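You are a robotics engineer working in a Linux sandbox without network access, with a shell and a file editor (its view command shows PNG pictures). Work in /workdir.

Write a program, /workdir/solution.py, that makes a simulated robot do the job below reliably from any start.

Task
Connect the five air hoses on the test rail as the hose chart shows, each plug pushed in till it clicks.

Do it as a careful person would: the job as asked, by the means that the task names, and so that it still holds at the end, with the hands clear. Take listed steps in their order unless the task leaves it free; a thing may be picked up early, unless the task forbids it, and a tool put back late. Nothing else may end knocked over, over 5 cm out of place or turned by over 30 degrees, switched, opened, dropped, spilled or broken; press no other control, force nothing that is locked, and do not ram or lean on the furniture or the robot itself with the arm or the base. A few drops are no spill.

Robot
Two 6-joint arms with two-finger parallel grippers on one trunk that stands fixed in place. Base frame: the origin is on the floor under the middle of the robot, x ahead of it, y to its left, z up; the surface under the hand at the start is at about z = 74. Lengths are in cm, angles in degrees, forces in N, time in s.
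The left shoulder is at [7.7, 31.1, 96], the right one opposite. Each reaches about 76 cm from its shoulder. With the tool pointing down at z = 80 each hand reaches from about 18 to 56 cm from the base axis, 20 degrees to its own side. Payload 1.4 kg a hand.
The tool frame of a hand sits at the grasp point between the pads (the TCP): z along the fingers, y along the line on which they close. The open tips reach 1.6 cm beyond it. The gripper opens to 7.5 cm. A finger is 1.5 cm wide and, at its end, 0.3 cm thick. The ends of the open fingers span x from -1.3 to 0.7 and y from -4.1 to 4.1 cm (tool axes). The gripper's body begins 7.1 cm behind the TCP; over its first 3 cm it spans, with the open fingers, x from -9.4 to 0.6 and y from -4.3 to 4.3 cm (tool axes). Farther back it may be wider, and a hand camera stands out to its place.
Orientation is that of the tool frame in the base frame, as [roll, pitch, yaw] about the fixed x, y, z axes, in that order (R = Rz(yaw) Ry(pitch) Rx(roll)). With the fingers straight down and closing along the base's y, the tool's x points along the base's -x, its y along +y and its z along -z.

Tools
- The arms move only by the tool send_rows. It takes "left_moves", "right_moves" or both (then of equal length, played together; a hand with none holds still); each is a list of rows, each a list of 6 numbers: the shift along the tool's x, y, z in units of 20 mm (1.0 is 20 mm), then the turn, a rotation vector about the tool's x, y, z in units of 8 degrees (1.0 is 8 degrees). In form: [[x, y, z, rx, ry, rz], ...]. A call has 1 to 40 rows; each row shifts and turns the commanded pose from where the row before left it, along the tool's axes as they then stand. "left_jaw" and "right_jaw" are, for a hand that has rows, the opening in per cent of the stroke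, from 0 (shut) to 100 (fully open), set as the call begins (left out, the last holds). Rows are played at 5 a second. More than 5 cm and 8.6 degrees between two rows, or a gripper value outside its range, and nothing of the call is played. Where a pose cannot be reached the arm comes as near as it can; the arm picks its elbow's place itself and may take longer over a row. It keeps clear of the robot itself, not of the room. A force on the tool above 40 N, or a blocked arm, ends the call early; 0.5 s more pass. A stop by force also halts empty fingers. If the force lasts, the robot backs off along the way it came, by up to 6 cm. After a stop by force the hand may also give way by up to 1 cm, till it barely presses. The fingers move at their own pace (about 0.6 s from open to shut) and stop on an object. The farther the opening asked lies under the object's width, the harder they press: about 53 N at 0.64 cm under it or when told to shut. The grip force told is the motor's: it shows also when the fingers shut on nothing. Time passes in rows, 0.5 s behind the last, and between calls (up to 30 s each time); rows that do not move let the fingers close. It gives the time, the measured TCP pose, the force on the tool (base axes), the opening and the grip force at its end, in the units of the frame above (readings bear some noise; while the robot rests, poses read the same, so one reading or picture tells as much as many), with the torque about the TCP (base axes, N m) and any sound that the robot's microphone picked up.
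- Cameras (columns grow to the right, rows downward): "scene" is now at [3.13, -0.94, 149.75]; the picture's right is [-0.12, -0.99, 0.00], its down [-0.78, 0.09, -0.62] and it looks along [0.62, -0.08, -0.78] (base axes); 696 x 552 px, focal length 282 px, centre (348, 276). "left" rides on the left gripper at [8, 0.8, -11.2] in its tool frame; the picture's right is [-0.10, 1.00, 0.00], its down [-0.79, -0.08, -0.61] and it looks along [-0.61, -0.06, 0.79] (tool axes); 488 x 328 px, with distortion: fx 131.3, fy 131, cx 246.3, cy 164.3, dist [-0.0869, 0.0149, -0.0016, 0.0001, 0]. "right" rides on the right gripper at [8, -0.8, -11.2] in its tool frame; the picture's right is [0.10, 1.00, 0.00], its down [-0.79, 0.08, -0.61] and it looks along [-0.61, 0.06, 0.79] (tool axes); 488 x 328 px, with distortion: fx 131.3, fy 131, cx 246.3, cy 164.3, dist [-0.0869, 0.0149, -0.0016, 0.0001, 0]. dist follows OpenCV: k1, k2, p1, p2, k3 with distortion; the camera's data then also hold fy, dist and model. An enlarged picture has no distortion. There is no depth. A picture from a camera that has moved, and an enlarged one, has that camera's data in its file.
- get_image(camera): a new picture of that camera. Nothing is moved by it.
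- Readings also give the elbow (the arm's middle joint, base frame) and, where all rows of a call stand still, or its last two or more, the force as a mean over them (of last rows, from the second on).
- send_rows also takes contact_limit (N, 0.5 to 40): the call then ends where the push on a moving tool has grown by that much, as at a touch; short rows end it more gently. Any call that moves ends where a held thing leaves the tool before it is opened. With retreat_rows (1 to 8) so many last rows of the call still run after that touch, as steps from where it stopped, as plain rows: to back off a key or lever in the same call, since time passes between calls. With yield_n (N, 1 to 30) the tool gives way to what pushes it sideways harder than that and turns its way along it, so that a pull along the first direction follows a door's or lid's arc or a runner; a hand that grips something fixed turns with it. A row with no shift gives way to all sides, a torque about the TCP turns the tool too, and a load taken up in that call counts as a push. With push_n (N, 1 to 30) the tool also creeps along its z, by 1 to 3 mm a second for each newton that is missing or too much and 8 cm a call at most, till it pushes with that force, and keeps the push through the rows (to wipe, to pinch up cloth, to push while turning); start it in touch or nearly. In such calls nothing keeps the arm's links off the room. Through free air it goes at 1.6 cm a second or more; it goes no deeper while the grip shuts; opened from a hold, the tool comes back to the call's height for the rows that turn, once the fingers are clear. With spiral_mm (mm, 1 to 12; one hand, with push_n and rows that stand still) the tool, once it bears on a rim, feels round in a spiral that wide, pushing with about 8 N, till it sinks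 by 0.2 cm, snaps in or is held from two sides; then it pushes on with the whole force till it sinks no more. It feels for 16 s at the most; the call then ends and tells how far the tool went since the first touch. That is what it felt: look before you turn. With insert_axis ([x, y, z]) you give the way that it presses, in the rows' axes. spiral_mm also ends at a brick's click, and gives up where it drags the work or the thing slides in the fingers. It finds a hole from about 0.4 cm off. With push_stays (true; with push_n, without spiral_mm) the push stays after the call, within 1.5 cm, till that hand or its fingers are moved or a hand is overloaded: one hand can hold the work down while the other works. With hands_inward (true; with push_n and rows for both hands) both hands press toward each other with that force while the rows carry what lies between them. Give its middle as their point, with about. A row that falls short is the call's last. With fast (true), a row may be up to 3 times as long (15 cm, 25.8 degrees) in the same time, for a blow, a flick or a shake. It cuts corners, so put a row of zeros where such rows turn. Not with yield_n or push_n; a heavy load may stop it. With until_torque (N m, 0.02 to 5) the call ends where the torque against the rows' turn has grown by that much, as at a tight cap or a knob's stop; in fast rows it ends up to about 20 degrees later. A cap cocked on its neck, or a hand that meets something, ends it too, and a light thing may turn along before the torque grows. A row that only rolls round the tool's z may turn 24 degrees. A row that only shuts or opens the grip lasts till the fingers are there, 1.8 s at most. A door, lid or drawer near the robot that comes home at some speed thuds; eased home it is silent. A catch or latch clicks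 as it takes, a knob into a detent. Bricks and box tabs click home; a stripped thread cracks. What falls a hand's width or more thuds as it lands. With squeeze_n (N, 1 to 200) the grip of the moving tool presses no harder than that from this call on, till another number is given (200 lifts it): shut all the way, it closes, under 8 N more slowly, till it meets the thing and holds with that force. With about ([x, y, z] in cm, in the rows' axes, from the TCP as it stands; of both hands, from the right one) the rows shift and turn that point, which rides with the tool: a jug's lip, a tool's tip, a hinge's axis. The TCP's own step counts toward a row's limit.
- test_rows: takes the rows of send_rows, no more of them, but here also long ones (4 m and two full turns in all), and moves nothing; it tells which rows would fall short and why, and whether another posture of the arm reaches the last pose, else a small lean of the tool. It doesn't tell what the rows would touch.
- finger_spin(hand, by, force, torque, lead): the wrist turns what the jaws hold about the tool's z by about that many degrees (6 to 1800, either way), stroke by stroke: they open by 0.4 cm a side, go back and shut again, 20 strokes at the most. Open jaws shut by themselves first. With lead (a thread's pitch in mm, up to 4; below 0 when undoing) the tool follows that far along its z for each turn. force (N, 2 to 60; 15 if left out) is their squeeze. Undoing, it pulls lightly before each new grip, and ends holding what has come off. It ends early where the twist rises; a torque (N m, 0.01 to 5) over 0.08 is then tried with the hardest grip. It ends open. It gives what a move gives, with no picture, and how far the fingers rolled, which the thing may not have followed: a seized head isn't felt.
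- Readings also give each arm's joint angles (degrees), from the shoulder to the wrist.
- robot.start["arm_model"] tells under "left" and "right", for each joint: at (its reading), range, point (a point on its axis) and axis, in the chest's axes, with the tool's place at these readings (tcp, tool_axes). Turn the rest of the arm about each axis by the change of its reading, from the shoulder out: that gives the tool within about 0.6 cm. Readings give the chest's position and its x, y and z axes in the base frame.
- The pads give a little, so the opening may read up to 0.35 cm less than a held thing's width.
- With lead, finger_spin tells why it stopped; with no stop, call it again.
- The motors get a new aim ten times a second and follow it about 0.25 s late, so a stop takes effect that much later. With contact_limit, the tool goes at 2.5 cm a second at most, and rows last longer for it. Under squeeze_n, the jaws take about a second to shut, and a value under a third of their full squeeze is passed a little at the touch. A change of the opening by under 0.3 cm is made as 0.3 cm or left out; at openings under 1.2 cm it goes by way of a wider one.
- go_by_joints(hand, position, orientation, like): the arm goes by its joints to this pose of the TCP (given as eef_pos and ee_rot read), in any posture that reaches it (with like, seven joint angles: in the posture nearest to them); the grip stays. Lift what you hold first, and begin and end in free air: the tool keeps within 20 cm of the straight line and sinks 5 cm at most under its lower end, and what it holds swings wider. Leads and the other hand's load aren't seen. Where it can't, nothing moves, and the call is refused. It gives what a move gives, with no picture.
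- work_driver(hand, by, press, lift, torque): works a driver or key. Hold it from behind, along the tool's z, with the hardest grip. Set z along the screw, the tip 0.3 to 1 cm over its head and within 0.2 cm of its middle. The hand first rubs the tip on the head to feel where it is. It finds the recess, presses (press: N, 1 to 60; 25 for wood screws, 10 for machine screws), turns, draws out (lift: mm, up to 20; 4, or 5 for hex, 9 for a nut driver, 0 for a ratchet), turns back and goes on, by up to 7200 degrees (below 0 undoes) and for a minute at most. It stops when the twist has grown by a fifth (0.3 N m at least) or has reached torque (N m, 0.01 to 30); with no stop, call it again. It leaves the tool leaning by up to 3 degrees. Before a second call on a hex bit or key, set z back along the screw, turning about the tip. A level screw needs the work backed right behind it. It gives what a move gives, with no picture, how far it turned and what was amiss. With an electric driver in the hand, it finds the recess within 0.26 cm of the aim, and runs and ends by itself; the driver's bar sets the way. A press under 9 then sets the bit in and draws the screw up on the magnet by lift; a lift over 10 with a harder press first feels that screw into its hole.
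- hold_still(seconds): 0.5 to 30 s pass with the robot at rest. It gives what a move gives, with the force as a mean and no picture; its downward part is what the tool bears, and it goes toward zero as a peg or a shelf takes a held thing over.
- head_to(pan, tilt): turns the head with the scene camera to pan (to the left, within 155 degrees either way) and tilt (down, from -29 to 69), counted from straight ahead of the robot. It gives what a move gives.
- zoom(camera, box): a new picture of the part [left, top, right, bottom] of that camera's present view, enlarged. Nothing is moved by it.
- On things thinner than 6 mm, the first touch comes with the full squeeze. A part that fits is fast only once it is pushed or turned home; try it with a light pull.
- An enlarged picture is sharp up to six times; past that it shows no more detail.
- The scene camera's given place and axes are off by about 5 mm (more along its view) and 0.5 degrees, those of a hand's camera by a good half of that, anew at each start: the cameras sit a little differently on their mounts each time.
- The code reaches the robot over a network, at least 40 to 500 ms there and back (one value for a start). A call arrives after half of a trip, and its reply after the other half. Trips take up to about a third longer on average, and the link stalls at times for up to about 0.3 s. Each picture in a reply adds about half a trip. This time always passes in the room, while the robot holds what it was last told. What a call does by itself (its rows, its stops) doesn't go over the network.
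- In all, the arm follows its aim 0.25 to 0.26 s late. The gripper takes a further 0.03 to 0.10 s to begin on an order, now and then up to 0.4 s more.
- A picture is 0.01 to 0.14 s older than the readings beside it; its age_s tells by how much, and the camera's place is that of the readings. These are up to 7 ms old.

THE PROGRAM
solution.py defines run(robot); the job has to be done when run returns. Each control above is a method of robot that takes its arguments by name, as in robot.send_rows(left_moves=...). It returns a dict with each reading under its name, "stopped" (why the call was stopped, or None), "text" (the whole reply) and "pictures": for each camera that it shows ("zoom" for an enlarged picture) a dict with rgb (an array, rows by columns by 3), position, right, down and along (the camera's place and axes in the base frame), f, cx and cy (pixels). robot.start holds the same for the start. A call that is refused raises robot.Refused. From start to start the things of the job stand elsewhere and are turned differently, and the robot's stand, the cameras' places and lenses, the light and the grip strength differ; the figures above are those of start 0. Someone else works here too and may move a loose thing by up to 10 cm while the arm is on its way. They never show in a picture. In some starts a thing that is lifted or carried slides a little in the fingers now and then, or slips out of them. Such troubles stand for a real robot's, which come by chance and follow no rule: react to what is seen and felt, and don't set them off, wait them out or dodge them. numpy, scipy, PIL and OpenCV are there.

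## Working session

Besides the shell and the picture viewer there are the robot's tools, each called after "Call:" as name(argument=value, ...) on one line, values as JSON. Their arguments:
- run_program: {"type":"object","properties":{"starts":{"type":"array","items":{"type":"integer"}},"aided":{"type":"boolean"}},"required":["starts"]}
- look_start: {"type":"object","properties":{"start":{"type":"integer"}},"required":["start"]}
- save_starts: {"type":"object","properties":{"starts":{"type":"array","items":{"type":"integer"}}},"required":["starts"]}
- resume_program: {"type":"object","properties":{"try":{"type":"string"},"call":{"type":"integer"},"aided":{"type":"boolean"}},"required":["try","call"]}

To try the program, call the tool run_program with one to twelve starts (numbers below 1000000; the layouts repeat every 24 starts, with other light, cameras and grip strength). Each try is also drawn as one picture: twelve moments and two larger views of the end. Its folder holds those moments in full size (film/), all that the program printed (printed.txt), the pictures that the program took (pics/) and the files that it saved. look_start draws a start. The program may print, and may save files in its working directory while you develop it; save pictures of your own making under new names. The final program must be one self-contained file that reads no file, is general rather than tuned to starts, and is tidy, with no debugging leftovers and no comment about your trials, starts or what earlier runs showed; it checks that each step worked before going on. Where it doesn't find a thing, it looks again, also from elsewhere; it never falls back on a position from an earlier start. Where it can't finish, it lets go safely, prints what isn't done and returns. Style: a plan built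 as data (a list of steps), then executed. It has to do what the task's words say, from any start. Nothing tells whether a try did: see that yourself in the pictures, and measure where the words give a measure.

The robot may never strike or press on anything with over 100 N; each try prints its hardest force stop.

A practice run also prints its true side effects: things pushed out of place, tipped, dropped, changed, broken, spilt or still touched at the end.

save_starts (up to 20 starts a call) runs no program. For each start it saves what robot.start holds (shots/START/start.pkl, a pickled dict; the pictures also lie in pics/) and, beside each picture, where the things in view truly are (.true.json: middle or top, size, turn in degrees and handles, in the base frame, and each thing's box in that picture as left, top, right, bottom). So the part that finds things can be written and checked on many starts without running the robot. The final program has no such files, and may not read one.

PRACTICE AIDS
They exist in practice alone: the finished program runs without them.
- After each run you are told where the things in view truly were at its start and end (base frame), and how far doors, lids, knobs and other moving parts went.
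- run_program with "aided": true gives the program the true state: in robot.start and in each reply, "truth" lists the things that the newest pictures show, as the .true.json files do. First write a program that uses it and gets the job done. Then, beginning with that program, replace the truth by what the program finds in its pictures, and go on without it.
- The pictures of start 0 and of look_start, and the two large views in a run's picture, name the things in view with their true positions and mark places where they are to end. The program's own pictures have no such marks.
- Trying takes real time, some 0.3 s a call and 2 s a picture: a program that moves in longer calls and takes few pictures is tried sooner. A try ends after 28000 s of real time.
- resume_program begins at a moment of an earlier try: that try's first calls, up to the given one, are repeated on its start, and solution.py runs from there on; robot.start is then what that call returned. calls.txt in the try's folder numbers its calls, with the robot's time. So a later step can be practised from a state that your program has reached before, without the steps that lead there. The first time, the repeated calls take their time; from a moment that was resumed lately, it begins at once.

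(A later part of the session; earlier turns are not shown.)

```bash
cd /workdir; cat dev/plan.py; cat dev/main.py
```

```text
PARKED = np.array([26.0, 46.0, 102.0])
RISES = np.array([0.0, 4.0, 8.0, 13.0, 19.0, 27.0])
GLIDE = np.array([0.0, 0.42, 0.66, 0.88, 1.0, 1.0])
FINGER_OPENING = 3.6
HOSE_SPAN, HOSE_LEG = 7.6, 11.5
SKEWS, TILTS = (0.0, -22.0, 22.0, -45.0, 45.0, -60.0, 60.0), (0.0, 15.0, 30.0, 40.0, 44.0, 47.0)

Grasp = namedtuple("Grasp", "hand pose ascent cost opening plug")


def parked(hand):
    return frame(tool_axes(0.0, 0.0), PARKED * [1, hand.side, 1])


def grip_pose(plug):
    """The pose of the tool that holds a plug for pushing it in."""
    axes = axes_along(plug.axis)
    return frame(axes @ tool_axes(0.0, GRIP_TILT), plug.at(GRIP_ALONG) + GRIP_ABOVE * axes[:, 2])


def pinch_pose(place, heading, tilt):
    """The pose of the tool whose fingertips stand on the table to both sides of this place."""
    axes = tool_axes(heading, tilt)
    return frame(axes, place - axes @ FINGERTIP)


class Planner:
    """Chooses how to take one hose and where to lay it down, from one look at the table.

    whim is the size of a random cost, by which a repeated try comes to choose differently.
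    """

    def __init__(self, layout, hands, colour, whim):
        self.layout, self.hands, self.colour, self.whim = layout, hands, colour, whim
        self.plugs = layout.plugs(colour)
        self.spots = [spot for spot in layout.hose(colour)
                      if all(np.linalg.norm(spot[0] - plug.middle) > 1.9 for plug in self.plugs)]
        self.others = layout.to_others(colour)
        self.points = np.array([place for place, _ in self.spots] + [plug.at(s) for plug in self.plugs for s in (0.5, 2.0)])

    def side_of(self, plug):
        """1 where the hose bends to the right behind the plug, else -1."""
        local = apply(inverse(plug.pose), self.points)
        return -1.0 if local[local[:, 0] < -3.0, 1].sum() > 0 else 1.0

    def lies_free(self, plug):
        """Whether the hose's other end keeps to its own side, clear of this plug."""
        along, beside, _ = apply(inverse(plug.pose), self.points).T
        crowded = ((np.abs(along - 1.0) < 2.6) & (np.abs(np.abs(beside) - 1.85) < 0.75)).any()
        return not crowded and all(-self.side_of(plug) * apply(inverse(plug.pose), other.middle)[1] > 2.6
                                   for other in self.plugs if other is not plug)

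    def off_centre(self, place):
        """How far a place on the hose is from its bend. Hung up by such a place, the hose keeps a kink."""
        return max([HOSE_LEG + apply(inverse(plug.pose), place)[0] for plug in self.plugs] + [0.0])

    def way_up(self, hand, pose, drifts, margin):
        """Joint angles from a pose up to the carrying height, drifting aside so far, that keep a margin from rail and chart."""
        path = [NEUTRAL]
        for rise, drift in zip(RISES, drifts):
            joints = hand.reaches(shifted(pose, rise * UP + drift), path[-1], 0.18 * max(rise - 4.0, 0.0))
            if joints is None or self.layout.clearance(*hand.balls(joints)) < margin:
                return None
            path.append(joints)
        way = hand.route(path[-1], hand.joints_for(parked(hand), NEUTRAL)[0])
        return path[1:] if all(self.layout.clearance(*hand.balls(joints)) > margin for joints in way) else None

    def ascent(self, hand, pose, margin):
        """The straightest way up from a pose, or None."""
        drifts = np.outer(np.maximum(RISES - 4.0, 0.0), level(heading_of(hand.pivots[0] - pose[:3, 3])))
        leans = (0.0, 0.3, 0.6, -0.3) if hand.reaches(pose) is not None else ()
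        return next(filter(None, (self.way_up(hand, pose, lean * drifts, margin) for lean in leans)), None)

    def finger_room(self, pose, opening):
        """How far the open fingers at this pose are from the other hoses."""
        marks = [[x, y, FINGERTIP[2] + min(x, 0.0)] for x in (-1.2, 0.5) for y in np.linspace(-0.55, 0.55, 7) * opening]
        return float(self.layout.read(self.others, apply(pose, marks)).min())

    def grips(self, plugs, hands, room):
        """The grips by which these hands could push these plugs in and that leave the fingers this room, the easiest first."""
        grasps = []
        for hand, plug in product(hands, plugs):
            pose = grip_pose(plug)
            ascent = self.ascent(hand, pose, 0.4) if self.finger_room(pose, FINGER_OPENING) > room else None
            if ascent:
                grasps.append(Grasp(hand, pose, ascent, hand.strain(plug.middle, plug.heading), FINGER_OPENING, plug))
        return sorted(grasps, key=lambda grasp: grasp.cost)

    def pinches(self, spots, plugs, room=0.3):
        """The easiest pinches of the hose at these spots or of these plugs, one for each hand, part and heading."""
        parts = [(*spot, None) for spot in spots] + [(plug.middle, plug.heading, plug) for plug in plugs]
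        options, grasps = [], {}
        for hand, (place, along, plug), skew, back, tilt in product(self.hands, parts, SKEWS, (0.0, 180.0), TILTS):
            heading = wrap(along + skew + back)
            opening = np.interp(abs(skew), [0.0, 45.0, 60.0], [FINGER_OPENING, 5.2, 7.0]) + 0.4 * bool(plug)
            strain = hand.strain(place, heading, tilt)
            if strain > 4.0 or plug and abs(skew) > 30.0:
                continue
            pose = pinch_pose(np.r_[place[:2], self.layout.rail.table_z], heading, tilt)
            tips = apply(pose, FINGERTIP + np.outer([-0.54, 0.54], [0.0, opening, 0.0]))
            spare = self.finger_room(pose, opening)
            gap = float(self.layout.clearance(apply(pose, HAND_BALLS[:, :3]), HAND_BALLS[:, 3]))
            if spare > room and gap > 0.8 and np.linalg.norm((tips[:, None] - self.points)[..., :2], axis=-1).min() > 1.2:
                cost = 0.5 * strain + 1.0 / (spare + 0.2) + 4.0 / gap + (skew / 35.0) ** 2 + max(tilt - 40.0, 0.0) / 10.0
                cost += 0.0 if plug else (self.off_centre(place) / 2.5) ** 2
                options.append((cost + self.whim * np.random.rand(), gap, hand, pose, opening, plug, round(heading / 25.0)))
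        for cost, gap, hand, pose, opening, plug, sector in sorted(options, key=lambda option: option[0])[:600]:
            kind = (hand, plug, sector)
            ascent = None if kind in grasps else self.ascent(hand, pose, min(0.7 * gap, 2.5))
            if ascent:
                grasps[kind] = Grasp(hand, pose, ascent, cost, opening, plug)
        return list(grasps.values())

    def trailing(self, grasp):
        """From the pinch to where the hose's free ends should touch down, so that they come to lie behind it, side by side."""
        if grasp.plug:
            return grasp.plug.pose[:3, :3] @ [3.0, -0.7 * HOSE_SPAN * self.side_of(grasp.plug), 0.0]
        ends = [plug.tip for plug in self.plugs] or self.points
        way = (np.mean(ends, 0) - grasp.pose[:3, 3]) * [1, 1, 0]
        return unit(way) * np.clip(np.linalg.norm(way) + 3.0, 12.0, 18.0)

    def placing(self, grasp, plug, hands, budget):
        """Where to lay the pinched hose down, so that one of these hands can grip this plug of it. None if it costs too much."""
        layout, held, trailing = self.layout, grasp.pose[:3, 3], self.trailing(grasp)
        heading, tilt = heading_of(grasp.pose[:3, 1]) - 90.0, np.degrees(np.arccos(-grasp.pose[2, 2]))
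        shape = np.vstack([self.points - held, np.outer((1.3, 2.2) if grasp.plug else (0.8, 1.0), trailing)])
        balls = np.vstack([apply(pose, HAND_BALLS[:, :3]) for pose in (grasp.pose, grip_pose(plug))]) - held
        xs, ys = np.meshgrid(np.arange(28.0, 56.0, 1.5), np.arange(-48.0, 49.0, 1.5))
        goals, options = np.column_stack([xs.ravel(), ys.ravel(), np.full(xs.size, held[2])]), {}
        for swing in np.arange(-180.0, 180.0, 12.0):
            spin = turn(np.radians(swing) * UP)
            points = goals[:, None] + shape @ spin.T
            places, pointing = goals + spin @ (plug.middle - held), plug.heading + swing
            room = np.minimum(layout.read(layout.gaps[0], points), layout.read(layout.to_edge, points) - 2.5).min(1)
            apart = layout.read(self.others, points[:, :-2]).min(1)
            gap = layout.clearance(goals[:, None] + balls @ spin.T, np.tile(HAND_BALLS[:, 3], 2))
            strain = np.maximum(*(grasp.hand.strain(at, heading + swing, tilt) for at in (goals, goals + spin @ trailing)))
            cost = (0.5 * strain + 1.2 * np.min([hand.strain(places, pointing) for hand in hands], 0) + 1.5 / np.maximum(gap, 1.0)
                    + (np.maximum(6.0 - room, 0) / 2.5) ** 2 + (np.maximum(4.5 - apart, 0) / 2.0) ** 2)
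            for i in sorted(np.flatnonzero((cost < budget) & (room > 1.5) & (gap > 1.0) & (strain < 3.2)), key=cost.take):
                options.setdefault((swing, *goals[i] // 4.5), (cost[i], frame(spin, goals[i] - spin @ held)))
        for cost, move in sorted(options.values(), key=lambda option: option[0])[:200]:
            ascent = self.way_up(grasp.hand, move @ grasp.pose, np.outer(GLIDE, move[:3, :3] @ trailing), 1.0)
            if ascent and self.grips([plug.carried(move)], hands, -1.0):
                return grasp._replace(pose=move @ grasp.pose, ascent=ascent, cost=cost)
        return None

    def transfer(self, plugs, hands):
        """The best pair of a pinch and a placing that brings one of these plugs to one of these hands, or None."""
        grasps = [grasp._replace(cost=grasp.cost + (grasp.plug not in plugs)) for grasp in self.pinches(self.spots, self.plugs)]
        best, budget = None, 25.0
        for grasp in sorted(grasps, key=lambda grasp: grasp.cost)[:16]:
            stand_in = Plug(grasp.pose[:3, 3] + self.trailing(grasp), self.trailing(grasp))
            placing = self.placing(grasp, (plugs + self.plugs + [stand_in])[0], hands, budget - grasp.cost)
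            if placing:
                best, budget = (grasp, placing), grasp.cost + placing.cost
        return best

    def freeing(self, goals, hands):
        """A pair of a pinch and a low placing that lays the hose's free plug like one of these goals, or None."""
        for goal, grasp in product(goals, self.pinches([], self.plugs[:1], -1.0)):
            pose = goal.pose @ inverse(grasp.plug.pose) @ grasp.pose
            ascent = self.ascent(grasp.hand, pose, 0.5)
            if ascent and self.grips([goal], hands, -1.0):
                return grasp._replace(ascent=grasp.ascent[:3]), grasp._replace(pose=pose, ascent=ascent[:3])
        return None

    def swinging(self, anchor, goal):
        """A pinch at the bend of a hose that hangs from an anchor and a low placing that swings its free plug to a goal.

        The two legs move like links, so that the plugged one is never drawn taut. The bend is overdone, as it springs back.
        """
        def span(one, other):
            return np.linalg.norm((one - other)[:2])

        inward = self.layout.rail.pose[:3, 0]
        outward = np.sign(np.cross(inward, goal - anchor)[2])
        end = self.plugs[0].middle if self.plugs else anchor + HOSE_SPAN * unit(goal - anchor) + 2.0 * inward
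        spots = [spot for spot in self.spots if span(spot[0], anchor) > 9.0 and span(spot[0], end) > 7.0]
        for grasp in sorted(self.pinches(spots, [], -1.0), key=lambda grasp: grasp.cost):
            bend = self.layout.seen_at(grasp.pose[:3, 3], grasp.pose[2, 3] + 1.2)
            bend[2] = grasp.pose[2, 3]
            near, far, base = span(bend, anchor) - 0.5, span(bend, end), span(goal, anchor)
            angle = np.degrees(np.arccos(np.clip((near ** 2 + base ** 2 - far ** 2) / (2.0 * near * base), -1.0, 0.9)))
            place = np.r_[anchor[:2], bend[2]] + near * level(heading_of(goal - anchor) + outward * angle)
            twist = wrap(heading_of(goal - place) - heading_of(end - bend))
            pose = frame(turn(np.radians(twist + np.clip(1.5 * twist, -28.0, 28.0)) * UP) @ grasp.pose[:3, :3], place)
            ascent = self.ascent(grasp.hand, pose, 0.5)
            if ascent:
                grasp = grasp._replace(pose=frame(grasp.pose[:3, :3], bend), ascent=grasp.ascent[:3], opening=grasp.opening + 0.6)
                return grasp, grasp._replace(pose=pose, ascent=ascent[:3])
        return None


TRIES, ROUNDS = 4, 3
CHART = {"red": ("UP", "A"), "yellow": ("DOWN", "B"), "green": ("IN", "C"), "white": ("OUT", "D"), "blue": ("AIR", "P")}
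PREPARATION = [(Job.find_rail,), (Job.calibrate, "left"), (Job.calibrate, "right")]


def plan_for(job):
    """The steps of one round.

    The red hose changes hands on the table and goes early, while there is room. It waits where its loop would
    take that room from the green hose, or where another hose lies on it.
    """
    order = ["blue", "white", "green", "yellow"]
    order.insert(3 if len(job.hands_for(CHART["green"][0])) < 2 else 2 if job.is_touched("red") else 1, "red")
    steps = [(action, colour, *CHART[colour]) for colour in order for action in (Job.plug_first, Job.plug_second)]
    return steps + [(Job.inspect,)]


def attempt(job, step):
    """Runs one step, with a few tries. Tells whether it worked."""
    action, *arguments = step
    for job.failures in range(TRIES):
        try:
            action(job, *arguments)
            return True
        except (Trouble, ValueError, cv2.error) as trouble:
            print(f"{' '.join([action.__name__, *arguments])}: {trouble}")
            job.recover()
    return False


def run(robot):
    job = Job(robot)
    if all(attempt(job, step) for step in PREPARATION):
        for _ in range(ROUNDS):
            for step in plan_for(job):
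                attempt(job, step)
            if len(job.filled) == len(PORTS):
                break
    missing = [f"{colour} in {port}" for colour, ports in CHART.items() for port in ports if port not in job.filled]
    print("Not done: " + ", ".join(missing) if missing else "All five hoses are connected.")
```

```bash
cd /workdir; cat dev/hand.py
```

```text
GRIP_TILT = 40.0
NEUTRAL = np.radians([0.0, 30.0, 100.0, 30.0, 90.0, 0.0])
GRIP_ALONG, GRIP_ABOVE = 0.5, 0.75
PLUG_WIDTH, HOSE_WIDTH = (1.3, 1.8), (0.2, 1.8)
STROKE = 7.5
FINGERTIP, SEEN_TIP = np.array([0.5, 0.0, 1.6]), np.array([0.65, 3.93, 1.28])
FINGER_EDGE = np.array([[-0.45, 0.0, 1.6], [-3.55, 0.0, -1.67]])
HAND_BALLS = np.array([[-0.4, 0.0, 0.2, 1.6], [-1.6, 0.0, -2.0, 2.7], [-3.2, 0.0, -4.8, 3.8], [-4.4, 0.0, -9.0, 5.2],
                       [-4.4, 0.0, -14.0, 4.8], [-4.4, 0.0, -19.0, 4.8], [3.5, 0.0, -11.8, 2.6], [8.7, 0.0, -12.0, 2.9]])


def fingertip_in(view, tip):
    """The pixel at which the dark finger ends, whose tip should be at about this place."""
    scale = view.scale_at(tip)
    across, along = np.meshgrid(np.arange(-1.6, 1.6, 0.02), np.arange(-1.3, 3.0, 0.02))
    down = unit(view.project(tip + [-0.1, 0.0, 0.0]) - view.project(tip))
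    pixels = view.project(tip) + scale * (along[..., None] * down + across[..., None] * down[::-1] * [1, -1])
    light = cv2.GaussianBlur(sample(view.rgb, pixels).max(-1), (0, 0), 1.5)
    dark = light < 0.5 * (np.percentile(light[-40:], 25) + np.median(light[:60]))
    dark = cv2.morphologyEx(dark.astype(np.uint8), cv2.MORPH_OPEN, disc(7))
    _, labels, stats, _ = cv2.connectedComponentsWithStats(dark)
    if len(stats) < 2:
        return np.zeros(2)
    finger = labels == 1 + np.argmax(stats[1:, cv2.CC_STAT_AREA])
    return pixels[finger & (along < along[finger].min() + 0.15)].mean(0)


class Hand(Arm):
    """An arm with its gripper, its camera and the plug it holds (in the tool's frame)."""

    def __init__(self, link, name):
        super().__init__(link, name)
        self.camera = link.picture(name)
        self.camera.pose = inverse(self.reading) @ self.camera.pose
        self.held, self.rolls, self.trail, self.way_out = None, None, [], []
        self.mount_shift, self.calibrated = np.zeros(3), False

    def look(self, point, magnification):
        """An enlarged view about a point of the tool's frame, with its camera's pose in that frame."""
        half = self.camera.size / (2.0 * magnification)
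        middle = np.clip(self.camera.project(point), half, self.camera.size - half)
        view = self.link.zoom(self.name, np.r_[middle - half, middle + half])
        view.pose = shifted(inverse(self.reading) @ view.pose, self.mount_shift)
        return view

    def see_fingers(self):
        """Corrects the camera's place by the open fingertips. Tells whether it saw them plainly."""
        tips = SEEN_TIP * [[1, 1, 1], [1, -1, 1]]
        view = self.look(tips.mean(0), 3.5)
        pixels = np.array([fingertip_in(view, tip) for tip in tips])
        fit = least_squares(lambda shift: (view.project(tips - shift) - pixels).ravel(), np.zeros(3))
        plain = np.abs(fit.fun).max() < 0.08 * view.scale_at(tips[0]) and np.linalg.norm(fit.x) < 2.2
        self.mount_shift += plain * fit.x
        return plain

    def see_plug(self, colour, guess, reach, doubts):
        """Measures a lying plug, from a guess in the base frame."""
        tool = self.true_pose()
        view = self.look(apply(inverse(tool), guess.middle), 6.0 if reach < 1.0 else 4.5)
        view.pose = tool @ view.pose
        plug, seen = fit_plug(view, colour, guess, reach, doubts)
        if seen < 0.8:
            nose_down = fit_plug(view, colour, guess.nudged([0.0, 0.0, 0.4, 0.0, -0.36]), reach, doubts)
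            plug, seen = nose_down if nose_down[1] > seen + 0.08 else (plug, seen)
        if seen < 0.5:
            raise Trouble("the plug is not where it was")
        return plug

    def see_hose(self, colour, points, place):
        """How far these points of a hose are seen from where they should be. place is the part that matters."""
        tool = self.true_pose()
        view = self.look(apply(inverse(tool), place), 2.0)
        view.pose = tool @ view.pose
        scale = view.scale_at(place)
        ground = cv2.medianBlur(view.rgb.astype(np.uint8), int(6.0 * scale) | 1)
        rgb = (cv2.GaussianBlur(view.rgb, (0, 0), 1.0) + 4.0) / (ground + np.float32(4.0))
        share = np.clip((rgb.min(-1) - 1.06) / 0.2, 0, 1) if colour == "white" else likeness(rgb, colour)
        steps = np.arange(-4.4, 4.5, 0.2)
        shifts = np.array(list(product(steps, steps, np.arange(-1.2, 2.5, 0.4))))
        pixels = view.project(points[np.linalg.norm(points - place, axis=1) < 11.0] + shifts[:, None])
        scores = (sample(cv2.GaussianBlur(share, (0, 0), 0.12 * scale), pixels) * view.inside(pixels)).mean(1)
        best = np.argmax(scores - shifts ** 2 @ [0.006, 0.006, 0.05])
        DEBUG.update(hose=scores[best])
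        if scores[best] < 0.3:
            raise Trouble("the hose is not where it was")
        return shifts[best] * [1.0, 1.0, 0.5]

    def take(self, plug):
        """Closes the fingers on a plug, which brings it to their middle."""
        self.close_on(PLUG_WIDTH)
        self.held, self.rolls = plug.carried(inverse(self.true_pose())), np.zeros(20)
        self.held.rear[1] -= self.held.middle[1]

    def see_held(self, colour, reach, swing):
        """Measures how the plug sits in the fingers, where it may have slid by reach (cm) and swung by so many degrees."""
        upright = frame(tool_axes(0.0, GRIP_TILT), np.zeros(3))
        view = self.look(self.held.middle, 6.0)
        view.pose = upright @ view.pose
        plug = self.held.carried(upright)
        for _ in range(3):
            shoulder, seen = fit_plug(view, colour, plug, reach, [0.6 * reach, 0.15, 0.6 * reach, 0.1, 0.1], upright)
            if seen < 0.65 and reach < 1.2:
                reach, swing = 1.2, 5.0
                continue
            plug = aim_plug(view, shoulder, swing, self.rolls)
            if np.linalg.norm(plug.axis - shoulder.axis) < np.radians(3.0):
                break
        if seen < 0.4:
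            raise Trouble("the plug is not seen in the fingers")
        self.held = plug.carried(inverse(upright))

    def holds_well(self):
        """Whether the plug sits so that it can be pushed home with the fingers clear of the rail."""
        tool = self.pose_with_tip(frame(np.eye(3), [PLUG_LENGTH, 0.0, 0.0]))
        along, _, above = tool[:3, 3]
        tilt = np.degrees(np.arccos(-tool[2, 2]))
        return apply(tool, FINGER_EDGE)[:, 0].max() < 3.0 and along > -0.3 and above < 1.5 and tilt < GRIP_TILT + 13.0

    def see_rail(self, rail, point, magnification):
        """Corrects what the arm knows of its true pose by the print on the rail. Tells whether it saw the print."""
        tool = self.true_pose()
        view = self.look(apply(inverse(tool), point), magnification)
        found = rail.locate_camera(view, tool @ view.pose, 1.8 if self.calibrated else 2.8)
        if found is not None:
            self.learn(found @ inverse(view.pose))
        return found is not None

    def balls(self, joints):
        """Centres and radii of balls that cover the gripper, the camera and the forearm."""
        pose, pivots, _ = self.chain(joints + self.bias[:6])
        forearm = [pivots[3] + share * (pivots[2] - pivots[3]) for share in (0.0, 0.3, 0.6, 1.0)]
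        return np.vstack([apply(pose, HAND_BALLS[:, :3]), forearm]) + self.bias[6:], np.r_[HAND_BALLS[:, 3], [6.0] * 4]

    def reaches(self, pose, seed=NEUTRAL, slack=0.0):
        """The joint angles for a true pose, or None where the arm misses it by more than this slack (cm)."""
        joints, miss = self.joints_for(pose, seed)
        return joints if miss < slack + 0.05 else None

    def strain(self, places, heading, tilt=GRIP_TILT):
        """How awkward it is to work at these places with this heading: 0 is easy, 2 is about the limit."""
        wrist = places - (24.0 * np.sin(np.radians(tilt)) - 4.4 * np.cos(np.radians(tilt))) * level(heading) - self.pivots[0]
        twist = wrap(heading - np.degrees(np.arctan2(wrist[..., 1], wrist[..., 0])))
        return ((np.hypot(wrist[..., 0], wrist[..., 1]) - 34.0) / 14.0) ** 2 + (twist / 80.0) ** 2

    def route(self, start, goal):
        count = int(np.degrees(np.abs(goal - start).max()) / 7.0) + 1
        return [start + (goal - start) * (i + 1) / count for i in range(count)]

    def travel(self, joints, **options):
        """Goes far, by turning each joint evenly."""
        self.sag = np.zeros(6)
        self.play_joints(self.route(self.joints, joints), **options)

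    def carry(self, path, **options):
        """Carries what the hand holds through these joint angles, and keeps them in mind as the way back."""
        self.trail += path
        self.play_joints(path, **options)

    def carry_back(self):
        """Goes back the way it has carried, to where it took hold."""
        self.play_joints(self.trail[self.nearest(self.trail)::-1], pace=1.5)

    def nearest(self, path):
        """The index of the joint angles on a path that the arm is nearest to."""
        return int(np.argmin(np.linalg.norm(np.array(path) - self.joints, axis=1)))

    def settle(self, pose, share):
        """Comes to rest at a true pose, and makes up for this share of the sag that is left from now on."""
        joints = self.joints_for(pose)[0]
        self.play_joints(self.shaken(joints))
        self.sag += share * np.clip(joints - self.joints, -0.03, 0.03)

    def hover(self, pose, height, aside=np.zeros(3)):
        """Comes down to this height above a pose, by a way so far aside, and makes up for the sag from now on."""
        shifts = (aside + 2.0 * UP, aside + UP, UP, 0.0)
        path = self.path_through(*(shifted(pose, shift + height * UP) for shift in shifts))
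        self.play_joints(path, pace=1.5)
        self.sag += 0.8 * np.clip(path[-1] - self.joints, -0.04, 0.04)

    def set_down(self, pose, press, tolerance):
        """Lowers the open fingers gently to a pose on the table, and again where they miss the table or stand off the pose."""
        offset = np.zeros(3)
        for _ in range(6):
            self.move(shifted(pose, offset + 0.8 * UP), pace=0.8)
            with suppress(Stopped):
                self.move(shifted(pose, offset - press * UP), pace=0.3)
            miss = difference(pose, self.true_pose())[:3]
            DEBUG.setdefault('miss', []).append(miss)
            if miss[2] > max(press - 0.5, 0.6):
                press = min(press + 0.8, 2.7)
            elif miss[2] < -0.6:
                offset, press = np.clip(offset + 0.4 * miss * [1, 1, 0], -1.3, 1.3), min(press + 0.7, 2.0)
            elif np.linalg.norm(miss[:2]) > tolerance:
                offset = offset + 0.9 * miss * [1, 1, 0]
            else:
                break
        if self.read("contact_force")[2] > 9.0:
            self.play([shifted(self.aim, 0.4 * UP)], rest=1)

    def close_on(self, widths):
        with suppress(Stopped):
            self.open_to(0.0)
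        if self.link.reply["stopped"]:
            self.open_to(0.0)
        if not widths[0] < self.read("opening") < widths[1]:
            raise Trouble("the fingers did not close on it")
        self.trail = [self.joints]

    def open_to(self, opening):
        self.play([], jaw=100.0 * opening / STROKE, rest=4)

    def let_go(self, opening):
        self.held, self.trail = None, []
        self.open_to(opening)

    def pose_with_tip(self, goal):
        """The pose of the tool at which the held plug's tip has this pose."""
        side = unit(np.cross(np.cross(self.held.axis, [0.0, 1.0, 0.0]), self.held.axis))
        return goal @ inverse(frame(np.column_stack([self.held.axis, side, np.cross(self.held.axis, side)]), self.held.tip))

    def rock_in(self, pose, direction, force, angle):
        """Pushes the held plug with this force while it rocks about its tip in a dying spiral."""
        joints = self.joints_for(pose)[0]
        tip = apply(pose, self.held.tip)
        wrench = np.r_[direction, np.cross(tip - pose[:3, 3], direction)]
        lead = self.chain(joints)[2].T @ wrench / 100.0 / STIFFNESS
        path = [joints + share * force * lead for share in (1 / 3, 2 / 3, 1.0)]
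        ramp = path[::-1] + [joints]
        for i, size in enumerate(np.radians(np.linspace(angle, 1.0, 24))):
            rock = turn(size * axes_along(direction)[:, 1:] @ [np.cos(i * np.pi / 4), np.sin(i * np.pi / 4)])
            path.append(self.joints_for(frame(rock, tip - rock @ tip) @ pose, joints)[0] + force * lead)
        self.play_joints(path + ramp, pace=4.5)
```

```bash
cd /workdir; cat dev/plug.py; cat dev/layout.py
```

```text
PLUG_LENGTH = 4.3
BODY_RADIUS, HOSE_RADIUS = 0.85, 0.3
BODY_MIDDLE, BODY_END = 1.3, 2.3
HEX_END, HEX_APOTHEM = 3.1, 0.74
DEBUG = {}
BODY_PROFILE = ((0.0, 0.48), (0.4, BODY_RADIUS), (BODY_END, BODY_RADIUS))
HUES = {"red": (0.62, 0.2, 0.18), "yellow": (0.48, 0.4, 0.12), "green": (0.22, 0.5, 0.28),
        "blue": (0.17, 0.29, 0.54), "white": (0.333, 0.333, 0.333), "brass": (0.46, 0.345, 0.195)}

Outline = namedtuple("Outline", "points pixels normals crease front flank")


def ring(along, radius, angles):
    """Points round a plug, in its own frame."""
    return np.column_stack([np.full(len(angles), along - BODY_MIDDLE), radius * np.cos(angles), radius * np.sin(angles)])


class Plug:
    """Where a plug is: the middle of its rear end and the direction of its pin."""

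    def __init__(self, rear, axis):
        self.rear, self.axis = np.asarray(rear, float), unit(axis)

    def at(self, along):
        return self.rear + np.multiply.outer(along, self.axis)

    @property
    def middle(self):
        return self.at(BODY_MIDDLE)

    @property
    def tip(self):
        return self.at(PLUG_LENGTH)

    @property
    def heading(self):
        return heading_of(self.axis)

    @property
    def pose(self):
        return frame(axes_along(self.axis), self.middle)

    def carried(self, pose):
        return Plug(apply(pose, self.rear), pose[:3, :3] @ self.axis)

    def eased(self):
        """The plug as far as the hand should follow its slope: not a slight one, and hardly one that points up."""
        slope = np.interp(self.axis[2], [-0.4, -0.04, 0.08, 0.2], [-0.4, 0.0, 0.0, 0.08])
        return self.nudged([0.0, 0.0, 0.0, 0.0, slope - self.axis[2]])

    def nudged(self, change):
        """The plug shifted along, to the side and up, and swung to the side and up."""
        axis = unit(self.pose[:3, :3] @ np.r_[1.0, change[3:]])
        return Plug(apply(self.pose, change[:3]) - BODY_MIDDLE * axis, axis)

    def outline(self, view, tool=None):
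        """The coloured body's outline and its shoulder's crease. Of a plug in a tool, only what the fingers leave free."""
        def pixels_of(points):
            return view.project(apply(self.pose, points))

        rings = np.vstack([ring(*step, np.linspace(0, 2 * np.pi, 90, endpoint=False)) for step in BODY_PROFILE])
        hull = cv2.convexHull(pixels_of(rings).astype(np.float32), returnPoints=False)[:, 0]
        hull = rings[np.r_[hull, hull[0]]]
        run = np.r_[0.0, np.cumsum(np.linalg.norm(np.diff(pixels_of(hull), axis=0), axis=1))]
        outer = np.column_stack([np.interp(np.linspace(0, run[-1], 64, endpoint=False), run, column) for column in hull.T])
        eye = apply(inverse(self.pose), view.pose[:3, 3])
        arcs = [np.arctan2(eye[2], eye[1]) + np.linspace(-half, half, 13) for half in (1.5, 0.8)]
        points = np.vstack([outer] + [ring(*step, arc) for step, arc in zip(BODY_PROFILE, arcs)])
        tangents = np.vstack([np.roll(outer, 1, 0) - np.roll(outer, -1, 0), ring(BODY_MIDDLE, 0.1, np.ravel(arcs) + np.pi / 2)])
        pixels = pixels_of(points)
        normals = unit(pixels_of(points + 0.1 * tangents) - pixels)[:, ::-1] * [1, -1]
        normals *= np.sign(((pixels - pixels[:64].mean(0)) * normals).sum(1, keepdims=True))
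        crease, front = np.arange(len(points)) >= 64, points[:, 0] > BODY_END - BODY_MIDDLE - 0.01
        flank = pixels_of(points * [0.0, 0.95, 1.0] - [0.1, 0.0, 0.0])
        shown = np.full(len(points), True)
        if tool is not None:
            shown = ~front & ((np.abs(points[:, 1]) < 0.72) | (apply(inverse(tool) @ self.pose, points)[:, 0] > 0.55))
        return Outline(*(part[shown] for part in (points, pixels, normals, crease, front, flank)))


def tones(rgb):
    """Hue (the shares of red, green and blue) and a weighted brightness of each pixel."""
    total = rgb.sum(-1, keepdims=True) + 18.0
    return np.concatenate([(rgb + 6.0) / total, 0.22 * np.log(total)], -1).astype(np.float32)


def edge_scores(tone, outline, colour, gap, shifts, carried=0.0):
    """How much the outline's points, shifted by these pixels, look like the plug's edge.

    The rear is known by its colour. The flank's sheen hides that, so the front is where the flank's own tone ends.
    """
    pixels = outline.pixels + shifts
    inner, outer = sample(tone, pixels - gap * outline.normals), sample(tone, pixels + gap * outline.normals)
    flank = sample(tone, outline.flank + carried * shifts + 0 * pixels)
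    off_in, off_out = (np.linalg.norm(side[..., :3] - HUES[colour], axis=-1) for side in (inner, outer))
    step = np.maximum(off_out - off_in, 0)
    step = np.where(outline.crease, 1.5 * np.linalg.norm(inner - outer, axis=-1), step)
    if colour == "white":
        lighter = inner[..., 3] - outer[..., 3]
        shading = np.abs(inner - sample(tone, pixels - 2.5 * gap * outline.normals))[..., 3]
        step = step + 5.0 * np.maximum(np.maximum(lighter, -0.5 * lighter) - 0.7 * shading, 0)
    ended = 2.0 * np.maximum(np.linalg.norm(outer - flank, axis=-1) - 1.5 * np.linalg.norm(inner - flank, axis=-1), 0)
    coloured = np.exp(-(off_in / (0.08 if colour == "white" else 0.25)) ** 2)
    return np.where(outline.front, ended / (0.12 + ended), coloured * step / (0.12 + step))


def fit_plug(view, colour, guess, reach, doubts, tool=None):
    """Fits a plug to its outline, from a guess that is off by up to reach (cm) across the view.

    doubts tell how far the guess may be off along, to the side and up (cm), and swung to the side and up (degrees).
    Returns the plug and the share of its outline that was seen.
    """
    tone = tones(cv2.GaussianBlur(view.rgb, (0, 0), 0.9))
    scale = view.scale_at(guess.middle)
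    doubts = np.r_[doubts[:3], np.radians(doubts[3:])]

    def refined(change):
        for window in (0.24, 0.16, 0.1, 0.07):
            outline = guess.nudged(change).outline(view, tool)
            points, pixels, normals = outline[:3]
            offsets = np.linspace(-window, window, 29)[:, None]
            scores = edge_scores(tone, outline, colour, max(0.035 * scale, 1.3), scale * offsets[..., None] * normals)
            peak = offsets[np.argmax(scores * (1 - 0.2 * (offsets / window) ** 2), 0), 0]
            weights = scores ** 4 * (np.abs(offsets - peak) < 0.06) + 1e-12
            edges = pixels + scale * normals * np.average(offsets + 0 * weights, 0, weights)[:, None]
            trust = np.clip(scores.max(0) / 0.25, 0, 1)

            def misses(x):
                return ((view.project(apply(guess.nudged(x).pose, points)) - edges) * normals).sum(1) / scale

            slopes = np.column_stack([(misses(change + step) - misses(change)) / 1e-3 for step in 1e-3 * np.eye(5)])
            for _ in range(4):
                miss = misses(change)
                weighted = slopes.T * trust ** 2 / ((0.2 * window + 0.02) ** 2 + miss ** 2)
                change = change - np.linalg.solve(weighted @ slopes + np.diag(doubts ** -2.0),
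                                                  weighted @ miss + change / doubts ** 2)
        seen = float(np.mean((np.abs(misses(change)) < 0.045) & (trust > 0.6)))
        return seen - 0.005 * np.sum((change / doubts) ** 2), seen, change

    steps = np.arange(-reach, reach + 0.01, 0.06)
    shifts = np.stack(np.meshgrid(steps[np.abs(steps) < 2.5 * doubts[1]], steps), -1).reshape(-1, 2)
    scores = edge_scores(tone, guess.outline(view, tool), colour, 0.1 * scale, scale * shifts[:, None], 1.0).mean(1)
    starts = [np.zeros(5)]
    for _ in range(3):
        shift = shifts[np.argmax(scores)]
        scores[np.linalg.norm(shifts - shift, axis=1) < 0.25] = 0.0
        starts.append(np.r_[guess.pose[:3, :3].T @ view.pose[:3, :2] @ shift, 0.0, 0.0])
    _, seen, change = max(map(refined, starts), key=lambda fit: fit[0])
    return guess.nudged(change), seen


def aim_plug(view, plug, doubt, rolls):
    """Finds where a held plug points, by the front of its body and the brass hexagon's corners beyond it.

    doubt (degrees) is how far it may have swung. rolls sums up, from picture to picture, how the hexagon may be turned.
    """
    tone = tones(cv2.GaussianBlur(view.rgb, (0, 0), 0.8))
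    scale, shoulder = view.scale_at(plug.middle), BODY_PROFILE[1][0]
    eye = apply(inverse(plug.pose), view.pose[:3, 3])
    angles = np.arctan2(eye[2], eye[1]) + np.linspace(-0.8, 0.8, 33)
    steps = np.radians(np.arange(-7.5, 7.6, 0.3))
    swings = np.stack(np.meshgrid(steps[10:-10], steps), -1).reshape(-1, 1, 2)

    def edge(along, radii):
        """A ring round the plug at each swing: its pixels, its normals and the tones inside and outside of it."""
        pixels, centre = view.project(apply(plug.pose, ring(along, radii, angles))), view.project(plug.at(along))
        normals = unit(np.gradient(pixels, axis=0))[:, ::-1] * [1, -1]
        normals *= np.sign(((pixels - centre) * normals).sum(1, keepdims=True))
        slopes = (view.project(plug.at(along) + 0.01 * plug.pose[:3, 1:3].T) - centre) / 0.01
        pixels = pixels + (along - shoulder) * swings @ slopes
        return pixels, normals, *(sample(tone, pixels + way * 0.028 * scale * normals) for way in (-1, 1))

    def contrast(one, other):
        step = np.linalg.norm(one - other, axis=-1)
        return step / (0.08 + step)

    def past(pixels, nearer):
        """Whether these pixels stand out beyond those of a nearer ring, which would hide them."""
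        return np.clip(((pixels - nearer) * outward).sum(-1) / (0.05 * scale), 0, 1)

    front, outward, inner, outer = edge(BODY_END, BODY_RADIUS)
    body = contrast(inner, outer) * past(front, edge(shoulder, BODY_RADIUS + 0.05)[0])
    body = (body - 0.5 * contrast(inner, edge(BODY_MIDDLE + 0.2, BODY_RADIUS)[2])).mean(1)
    body -= 0.01 * ((swings[:, 0] / np.radians(doubt)) ** 2).sum(1)
    scores = []
    for roll in np.linspace(0.0, np.pi / 3, len(rolls), endpoint=False):
        pixels, _, inner, outer = edge(HEX_END, HEX_APOTHEM / np.cos((angles - roll) % (np.pi / 3) - np.pi / 6))
        brassy = np.clip(0.6 + (inner[..., 0] - inner[..., 2]) / 0.12, 0, 1)
        scores.append(body + (past(pixels, front) * (brassy * contrast(inner, outer) - 0.15)).mean(1))
    rolls[:] = 0.7 * rolls + np.max(scores, 1)
    axis = unit(plug.pose[:3, :3] @ np.r_[1.0, swings[np.argmax(scores[np.argmax(rolls)]), 0]])
    DEBUG.update(score=scores[np.argmax(rolls)].max(), roll=np.argmax(rolls) * 60 / len(rolls), own=np.argmax(np.max(scores, 1)) * 60 / len(rolls))
    return Plug(plug.at(shoulder) - shoulder * axis, axis)


MAP_RES = 8.0
MAP_CORNER = np.array([20.0, -64.0])
MAP_SIZE = np.array([72.0, 128.0])
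CHART_HEIGHT = 32.0
STAND_FRONT, STAND_TOP = 15.0, 92.0
RAIL_BOXES = [((-3.9, 46.9), (-6.6, 0.3), -3.6), ((-2.4, 45.1), (-6.4, 0.0), 4.4), ((-0.8, 44.9), (-5.6, -0.7), 8.4),
              ((0.8, 3.4), (-4.4, -1.8), 10.7), ((33.4, 36.0), (-4.4, -1.8), 10.7), ((40.2, 45.0), (-5.0, -1.4), 10.7)]


def disc(diameter):
    size = int(diameter) | 1
    return cv2.getStructuringElement(cv2.MORPH_ELLIPSE, (size, size))


def distances(mask):
    """How far (cm) each cell of the map is from the nearest marked one."""
    return cv2.distanceTransform((~mask).astype(np.uint8), cv2.DIST_L2, 5) / MAP_RES


def likeness(rgb, colour):
    """How much each pixel of a white-balanced picture has this colour, from 0 to 1."""
    hue = (rgb + 0.02) / (rgb.sum(-1, keepdims=True) + 0.06) - 1 / 3
    wanted = np.array(HUES[colour], np.float32) - 1 / 3
    along = hue @ wanted / (wanted @ wanted)
    across = np.linalg.norm(hue - along[..., None] * wanted, axis=-1) / np.linalg.norm(wanted)
    return (np.clip(along, 0, 1) * np.exp(-(across / (0.1 + 0.2 * np.abs(along))) ** 2)).astype(np.float32)


class Layout:
    """The table as seen from above: where each colour lies, and how high the things are that must not be hit."""

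    def __init__(self, views, rail, filled):
        self.views, self.rail, self.eye = views, rail, views[0].pose[:3, 3]
        self.z = rail.table_z + BODY_RADIUS
        cols, rows = np.meshgrid(*(np.arange(int(size * MAP_RES)) for size in MAP_SIZE))
        self.places = self.place(np.stack([cols, rows], -1))
        total, cover = 0.0, 0.0
        for view in views:
            pixels = view.project(self.places)
            inside = view.inside(pixels)[..., None]
            total, cover = total + inside * sample(view.rgb, pixels), cover + inside
        rgb = total / np.maximum(cover, 1)
        near = (cover[..., 0] > 0) & (np.abs(self.places[..., 0] - 38) < 8) & (np.abs(self.places[..., 1]) < 45)
        self.balance = np.median(rgb[near], axis=0)
        self.rgb = cv2.GaussianBlur((rgb / self.balance).astype(np.float32), (0, 0), 0.7)
        hidden = self.behind(RAIL_BOXES[:3] + RAIL_BOXES[5:])
        chart = self.find_chart(hidden)
        self.shares = {colour: likeness(self.rgb, colour) * ~chart for colour in HUES if colour != "white"}
        self.shares["blue"] *= ~self.behind([((-2.4, 45.1), (0.0, 0.1), 2.0)])
        ground = cv2.medianBlur(np.clip(100 * self.rgb.min(-1), 0, 255).astype(np.uint8), int(6 * MAP_RES) | 1) / 100.0
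        self.to_edge = distances((ground < 0.42) & ~hidden)
        self.shares["white"] = self.whiteness(ground) * ~(hidden | chart) * (self.to_edge > 1.5)
        heights = np.where(chart, CHART_HEIGHT, 0.0)
        u, out, _ = np.moveaxis(rail.coordinates(self.places), -1, 0)
        plugged = [((PORTS[port] - 0.9, PORTS[port] + 0.9), (0.0, 3.3), 0.9) for port in filled]
        for (first, last), (back, front), top in RAIL_BOXES + plugged:
            box = (u > first) & (u < last) & (out > back) & (out < front)
            heights[box] = np.maximum(heights[box], PORT_HEIGHT + top)
        self.plugged = [self.seen_at(rail.point(PORTS[port], 3.1 - BODY_MIDDLE), self.z) for port in filled]
        self.levels = np.unique(heights)[1:]
        self.gaps = [distances(heights >= top) for top in self.levels]

    def place(self, cells):
        xy = MAP_CORNER + np.asarray(cells) / MAP_RES
        return np.concatenate([xy, np.full(xy.shape[:-1] + (1,), self.z)], -1)

    @staticmethod
    def cell(points):
        return (np.asarray(points)[..., :2] - MAP_CORNER) * MAP_RES

    def seen_at(self, points, z):
        """Where the camera's rays through these points pass this height."""
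        rays = points - self.eye
        return self.eye + rays * (z - self.eye[2]) / rays[..., 2:]

    def behind(self, boxes):
        """The cells that these parts of the rail hide from the camera."""
        mask = np.zeros(self.places.shape[:2], np.uint8)
        for along, depth, top in boxes:
            corners = self.rail.point(*np.meshgrid(along, depth, (-PORT_HEIGHT, top))).reshape(-1, 3)
            corners = self.cell(self.seen_at(corners, self.z))
            cv2.fillConvexPoly(mask, cv2.convexHull(np.round(corners).astype(np.int32)), 1)
        return cv2.dilate(mask, disc(0.6 * MAP_RES)) > 0

    def find_chart(self, hidden):
        """The cells covered by the chart, the one large bright sheet behind the rail."""
        beyond = self.rail.coordinates(self.places)[..., 1] < -6.0
        bright = ((self.rgb.min(-1) > 1.0) & (self.rgb.mean(-1) > 1.15) & beyond & ~hidden).astype(np.uint8)
        solid = cv2.morphologyEx(bright, cv2.MORPH_OPEN, disc(1.1 * MAP_RES))
        solid = cv2.morphologyEx(solid, cv2.MORPH_CLOSE, disc(1.5 * MAP_RES))
        _, labels, stats, _ = cv2.connectedComponentsWithStats(solid)
        mask = np.zeros_like(solid)
        if len(stats) > 1:
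            largest = labels == 1 + np.argmax(stats[1:, cv2.CC_STAT_AREA])
            cv2.fillConvexPoly(mask, cv2.convexHull(cv2.findNonZero(largest.astype(np.uint8))), 1)
        return cv2.dilate(mask, disc(1.2 * MAP_RES)) > 0

    def whiteness(self, ground):
        light = self.rgb.min(-1)
        grey = np.exp(-((self.rgb.max(-1) - light) / (0.3 * light + 0.01)) ** 2)
        return (np.clip((light / np.maximum(ground, 0.55) - 1.12) / 0.3, 0, 1) * grey).astype(np.float32)

    def read(self, image, points):
        cells = self.cell(points)
        return sample(image, cells.reshape(-1, *cells.shape[-2:])).reshape(cells.shape[:-1])

    def clearance(self, centres, radii):
        """The least gap between these balls and the rail, the chart or the robot's own stand."""
        above = centres[..., 2] - self.rail.table_z
        gaps = [np.hypot(self.read(gap, centres), np.maximum(above - top, 0)) for gap, top in zip(self.gaps, self.levels)]
        gaps.append(np.hypot(np.maximum(centres[..., 0] - STAND_FRONT, 0), np.maximum(centres[..., 2] - STAND_TOP, 0)))
        return (np.min(gaps, 0) - radii).min(-1)

    def to_others(self, colour):
        """How far each cell is from the hoses of other colours."""
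        others = np.max([share for name, share in self.shares.items() if name not in (colour, "brass")], 0)
        return distances(cv2.morphologyEx((others > 0.5).astype(np.uint8), cv2.MORPH_OPEN, disc(3)) > 0)

    def plugs(self, colour):
        """The plugs of this colour that lie on the table, the plainest first."""
        share = self.shares[colour]
        bulk = cv2.filter2D(share, -1, disc(1.4 * MAP_RES) / disc(1.4 * MAP_RES).sum())
        rows, cols = np.nonzero((bulk > 0.62) & (self.places[..., 0] < 84))
        if len(rows) == 0:
            return []
        best = np.argsort(-bulk[rows, cols])[:3000:2]
        middles, headings = np.column_stack([cols, rows])[best], np.radians(np.arange(0, 360, 7.5))
        ahead = np.column_stack([np.cos(headings), np.sin(headings)])

        def mean(image, alongs, sides):
            return np.mean([sample(image, middles[:, None] + MAP_RES * (along * ahead + side * ahead[:, ::-1] * [-1, 1]))
                            for along in alongs for side in sides], 0)

        brass = cv2.dilate(self.shares["brass"], disc(3))
        body = mean(share, (-0.5, 0.0, 0.5), (-0.55, 0.55)) - 0.5 * mean(share, (-0.5, 0.5), (-1.5, 1.5))
        hose = mean(cv2.dilate(share, disc(3)), (-2.2, -2.8, -3.4), (0.0,)) - mean(share, (-2.2, -2.8), (-1.0, 1.0))
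        pin = mean(brass, (1.7, 2.2, 2.6), (0.0,)) - 0.5 * mean(brass, (2.6,), (-1.1, 1.1)) - mean(share, (2.2, 3.6), (0.0,))
        scores, found = body + 0.5 * hose + 0.6 * pin, []
        for place in self.plugged:
            scores[np.linalg.norm(middles - self.cell(place), axis=1) < 1.4 * MAP_RES] = 0.0
        while len(found) < 2 and scores.max() > 1.3:
            spot, way = np.unravel_index(np.argmax(scores), scores.shape)
            axis = np.r_[ahead[way], 0.0]
            found.append(Plug(self.place(middles[spot]) - BODY_MIDDLE * axis, axis))
            scores[np.linalg.norm(middles - middles[spot], axis=1) < 1.6 * MAP_RES] = 0.0
        return found

    def hose(self, colour):
        """Places along the bare hose, a centimetre apart, each with the hose's heading there."""
        share = self.shares[colour]
        smooth = cv2.GaussianBlur(share, (0, 0), 0.4 * MAP_RES)
        xx, xy, yy = (cv2.Sobel(smooth, -1, dx, dy) * (0.4 * MAP_RES) ** 2 / 4 for dx, dy in ((2, 0), (1, 1), (0, 2)))
        spread = np.hypot(xx - yy, 2 * xy)
        ridge = spread - np.abs(xx + yy + spread)
        bulky = cv2.dilate((smooth > 0.75).astype(np.uint8), disc(2.4 * MAP_RES)) > 0
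        _, labels, stats, _ = cv2.connectedComponentsWithStats((smooth > 0.2).astype(np.uint8))
        long = np.hypot(*stats[:, 2:4].T)[labels] > 5.0 * MAP_RES
        rows, cols = np.nonzero((ridge > 0.17) & (share > 0.5) & long & ~bulky & (self.places[..., 0] < 84))
        order = np.argsort(-ridge[rows, cols])
        taken, spots = np.zeros(share.shape, np.uint8), []
        for row, col in zip(rows[order], cols[order]):
            if not taken[row, col]:
                cv2.circle(taken, (int(col), int(row)), int(MAP_RES), 1, -1)
                place = self.seen_at(self.places[row, col], self.rail.table_z + HOSE_RADIUS)
                spots.append((place, 0.5 * np.degrees(np.arctan2(2 * xy[row, col], xx[row, col] - yy[row, col]))))
        return spots
```

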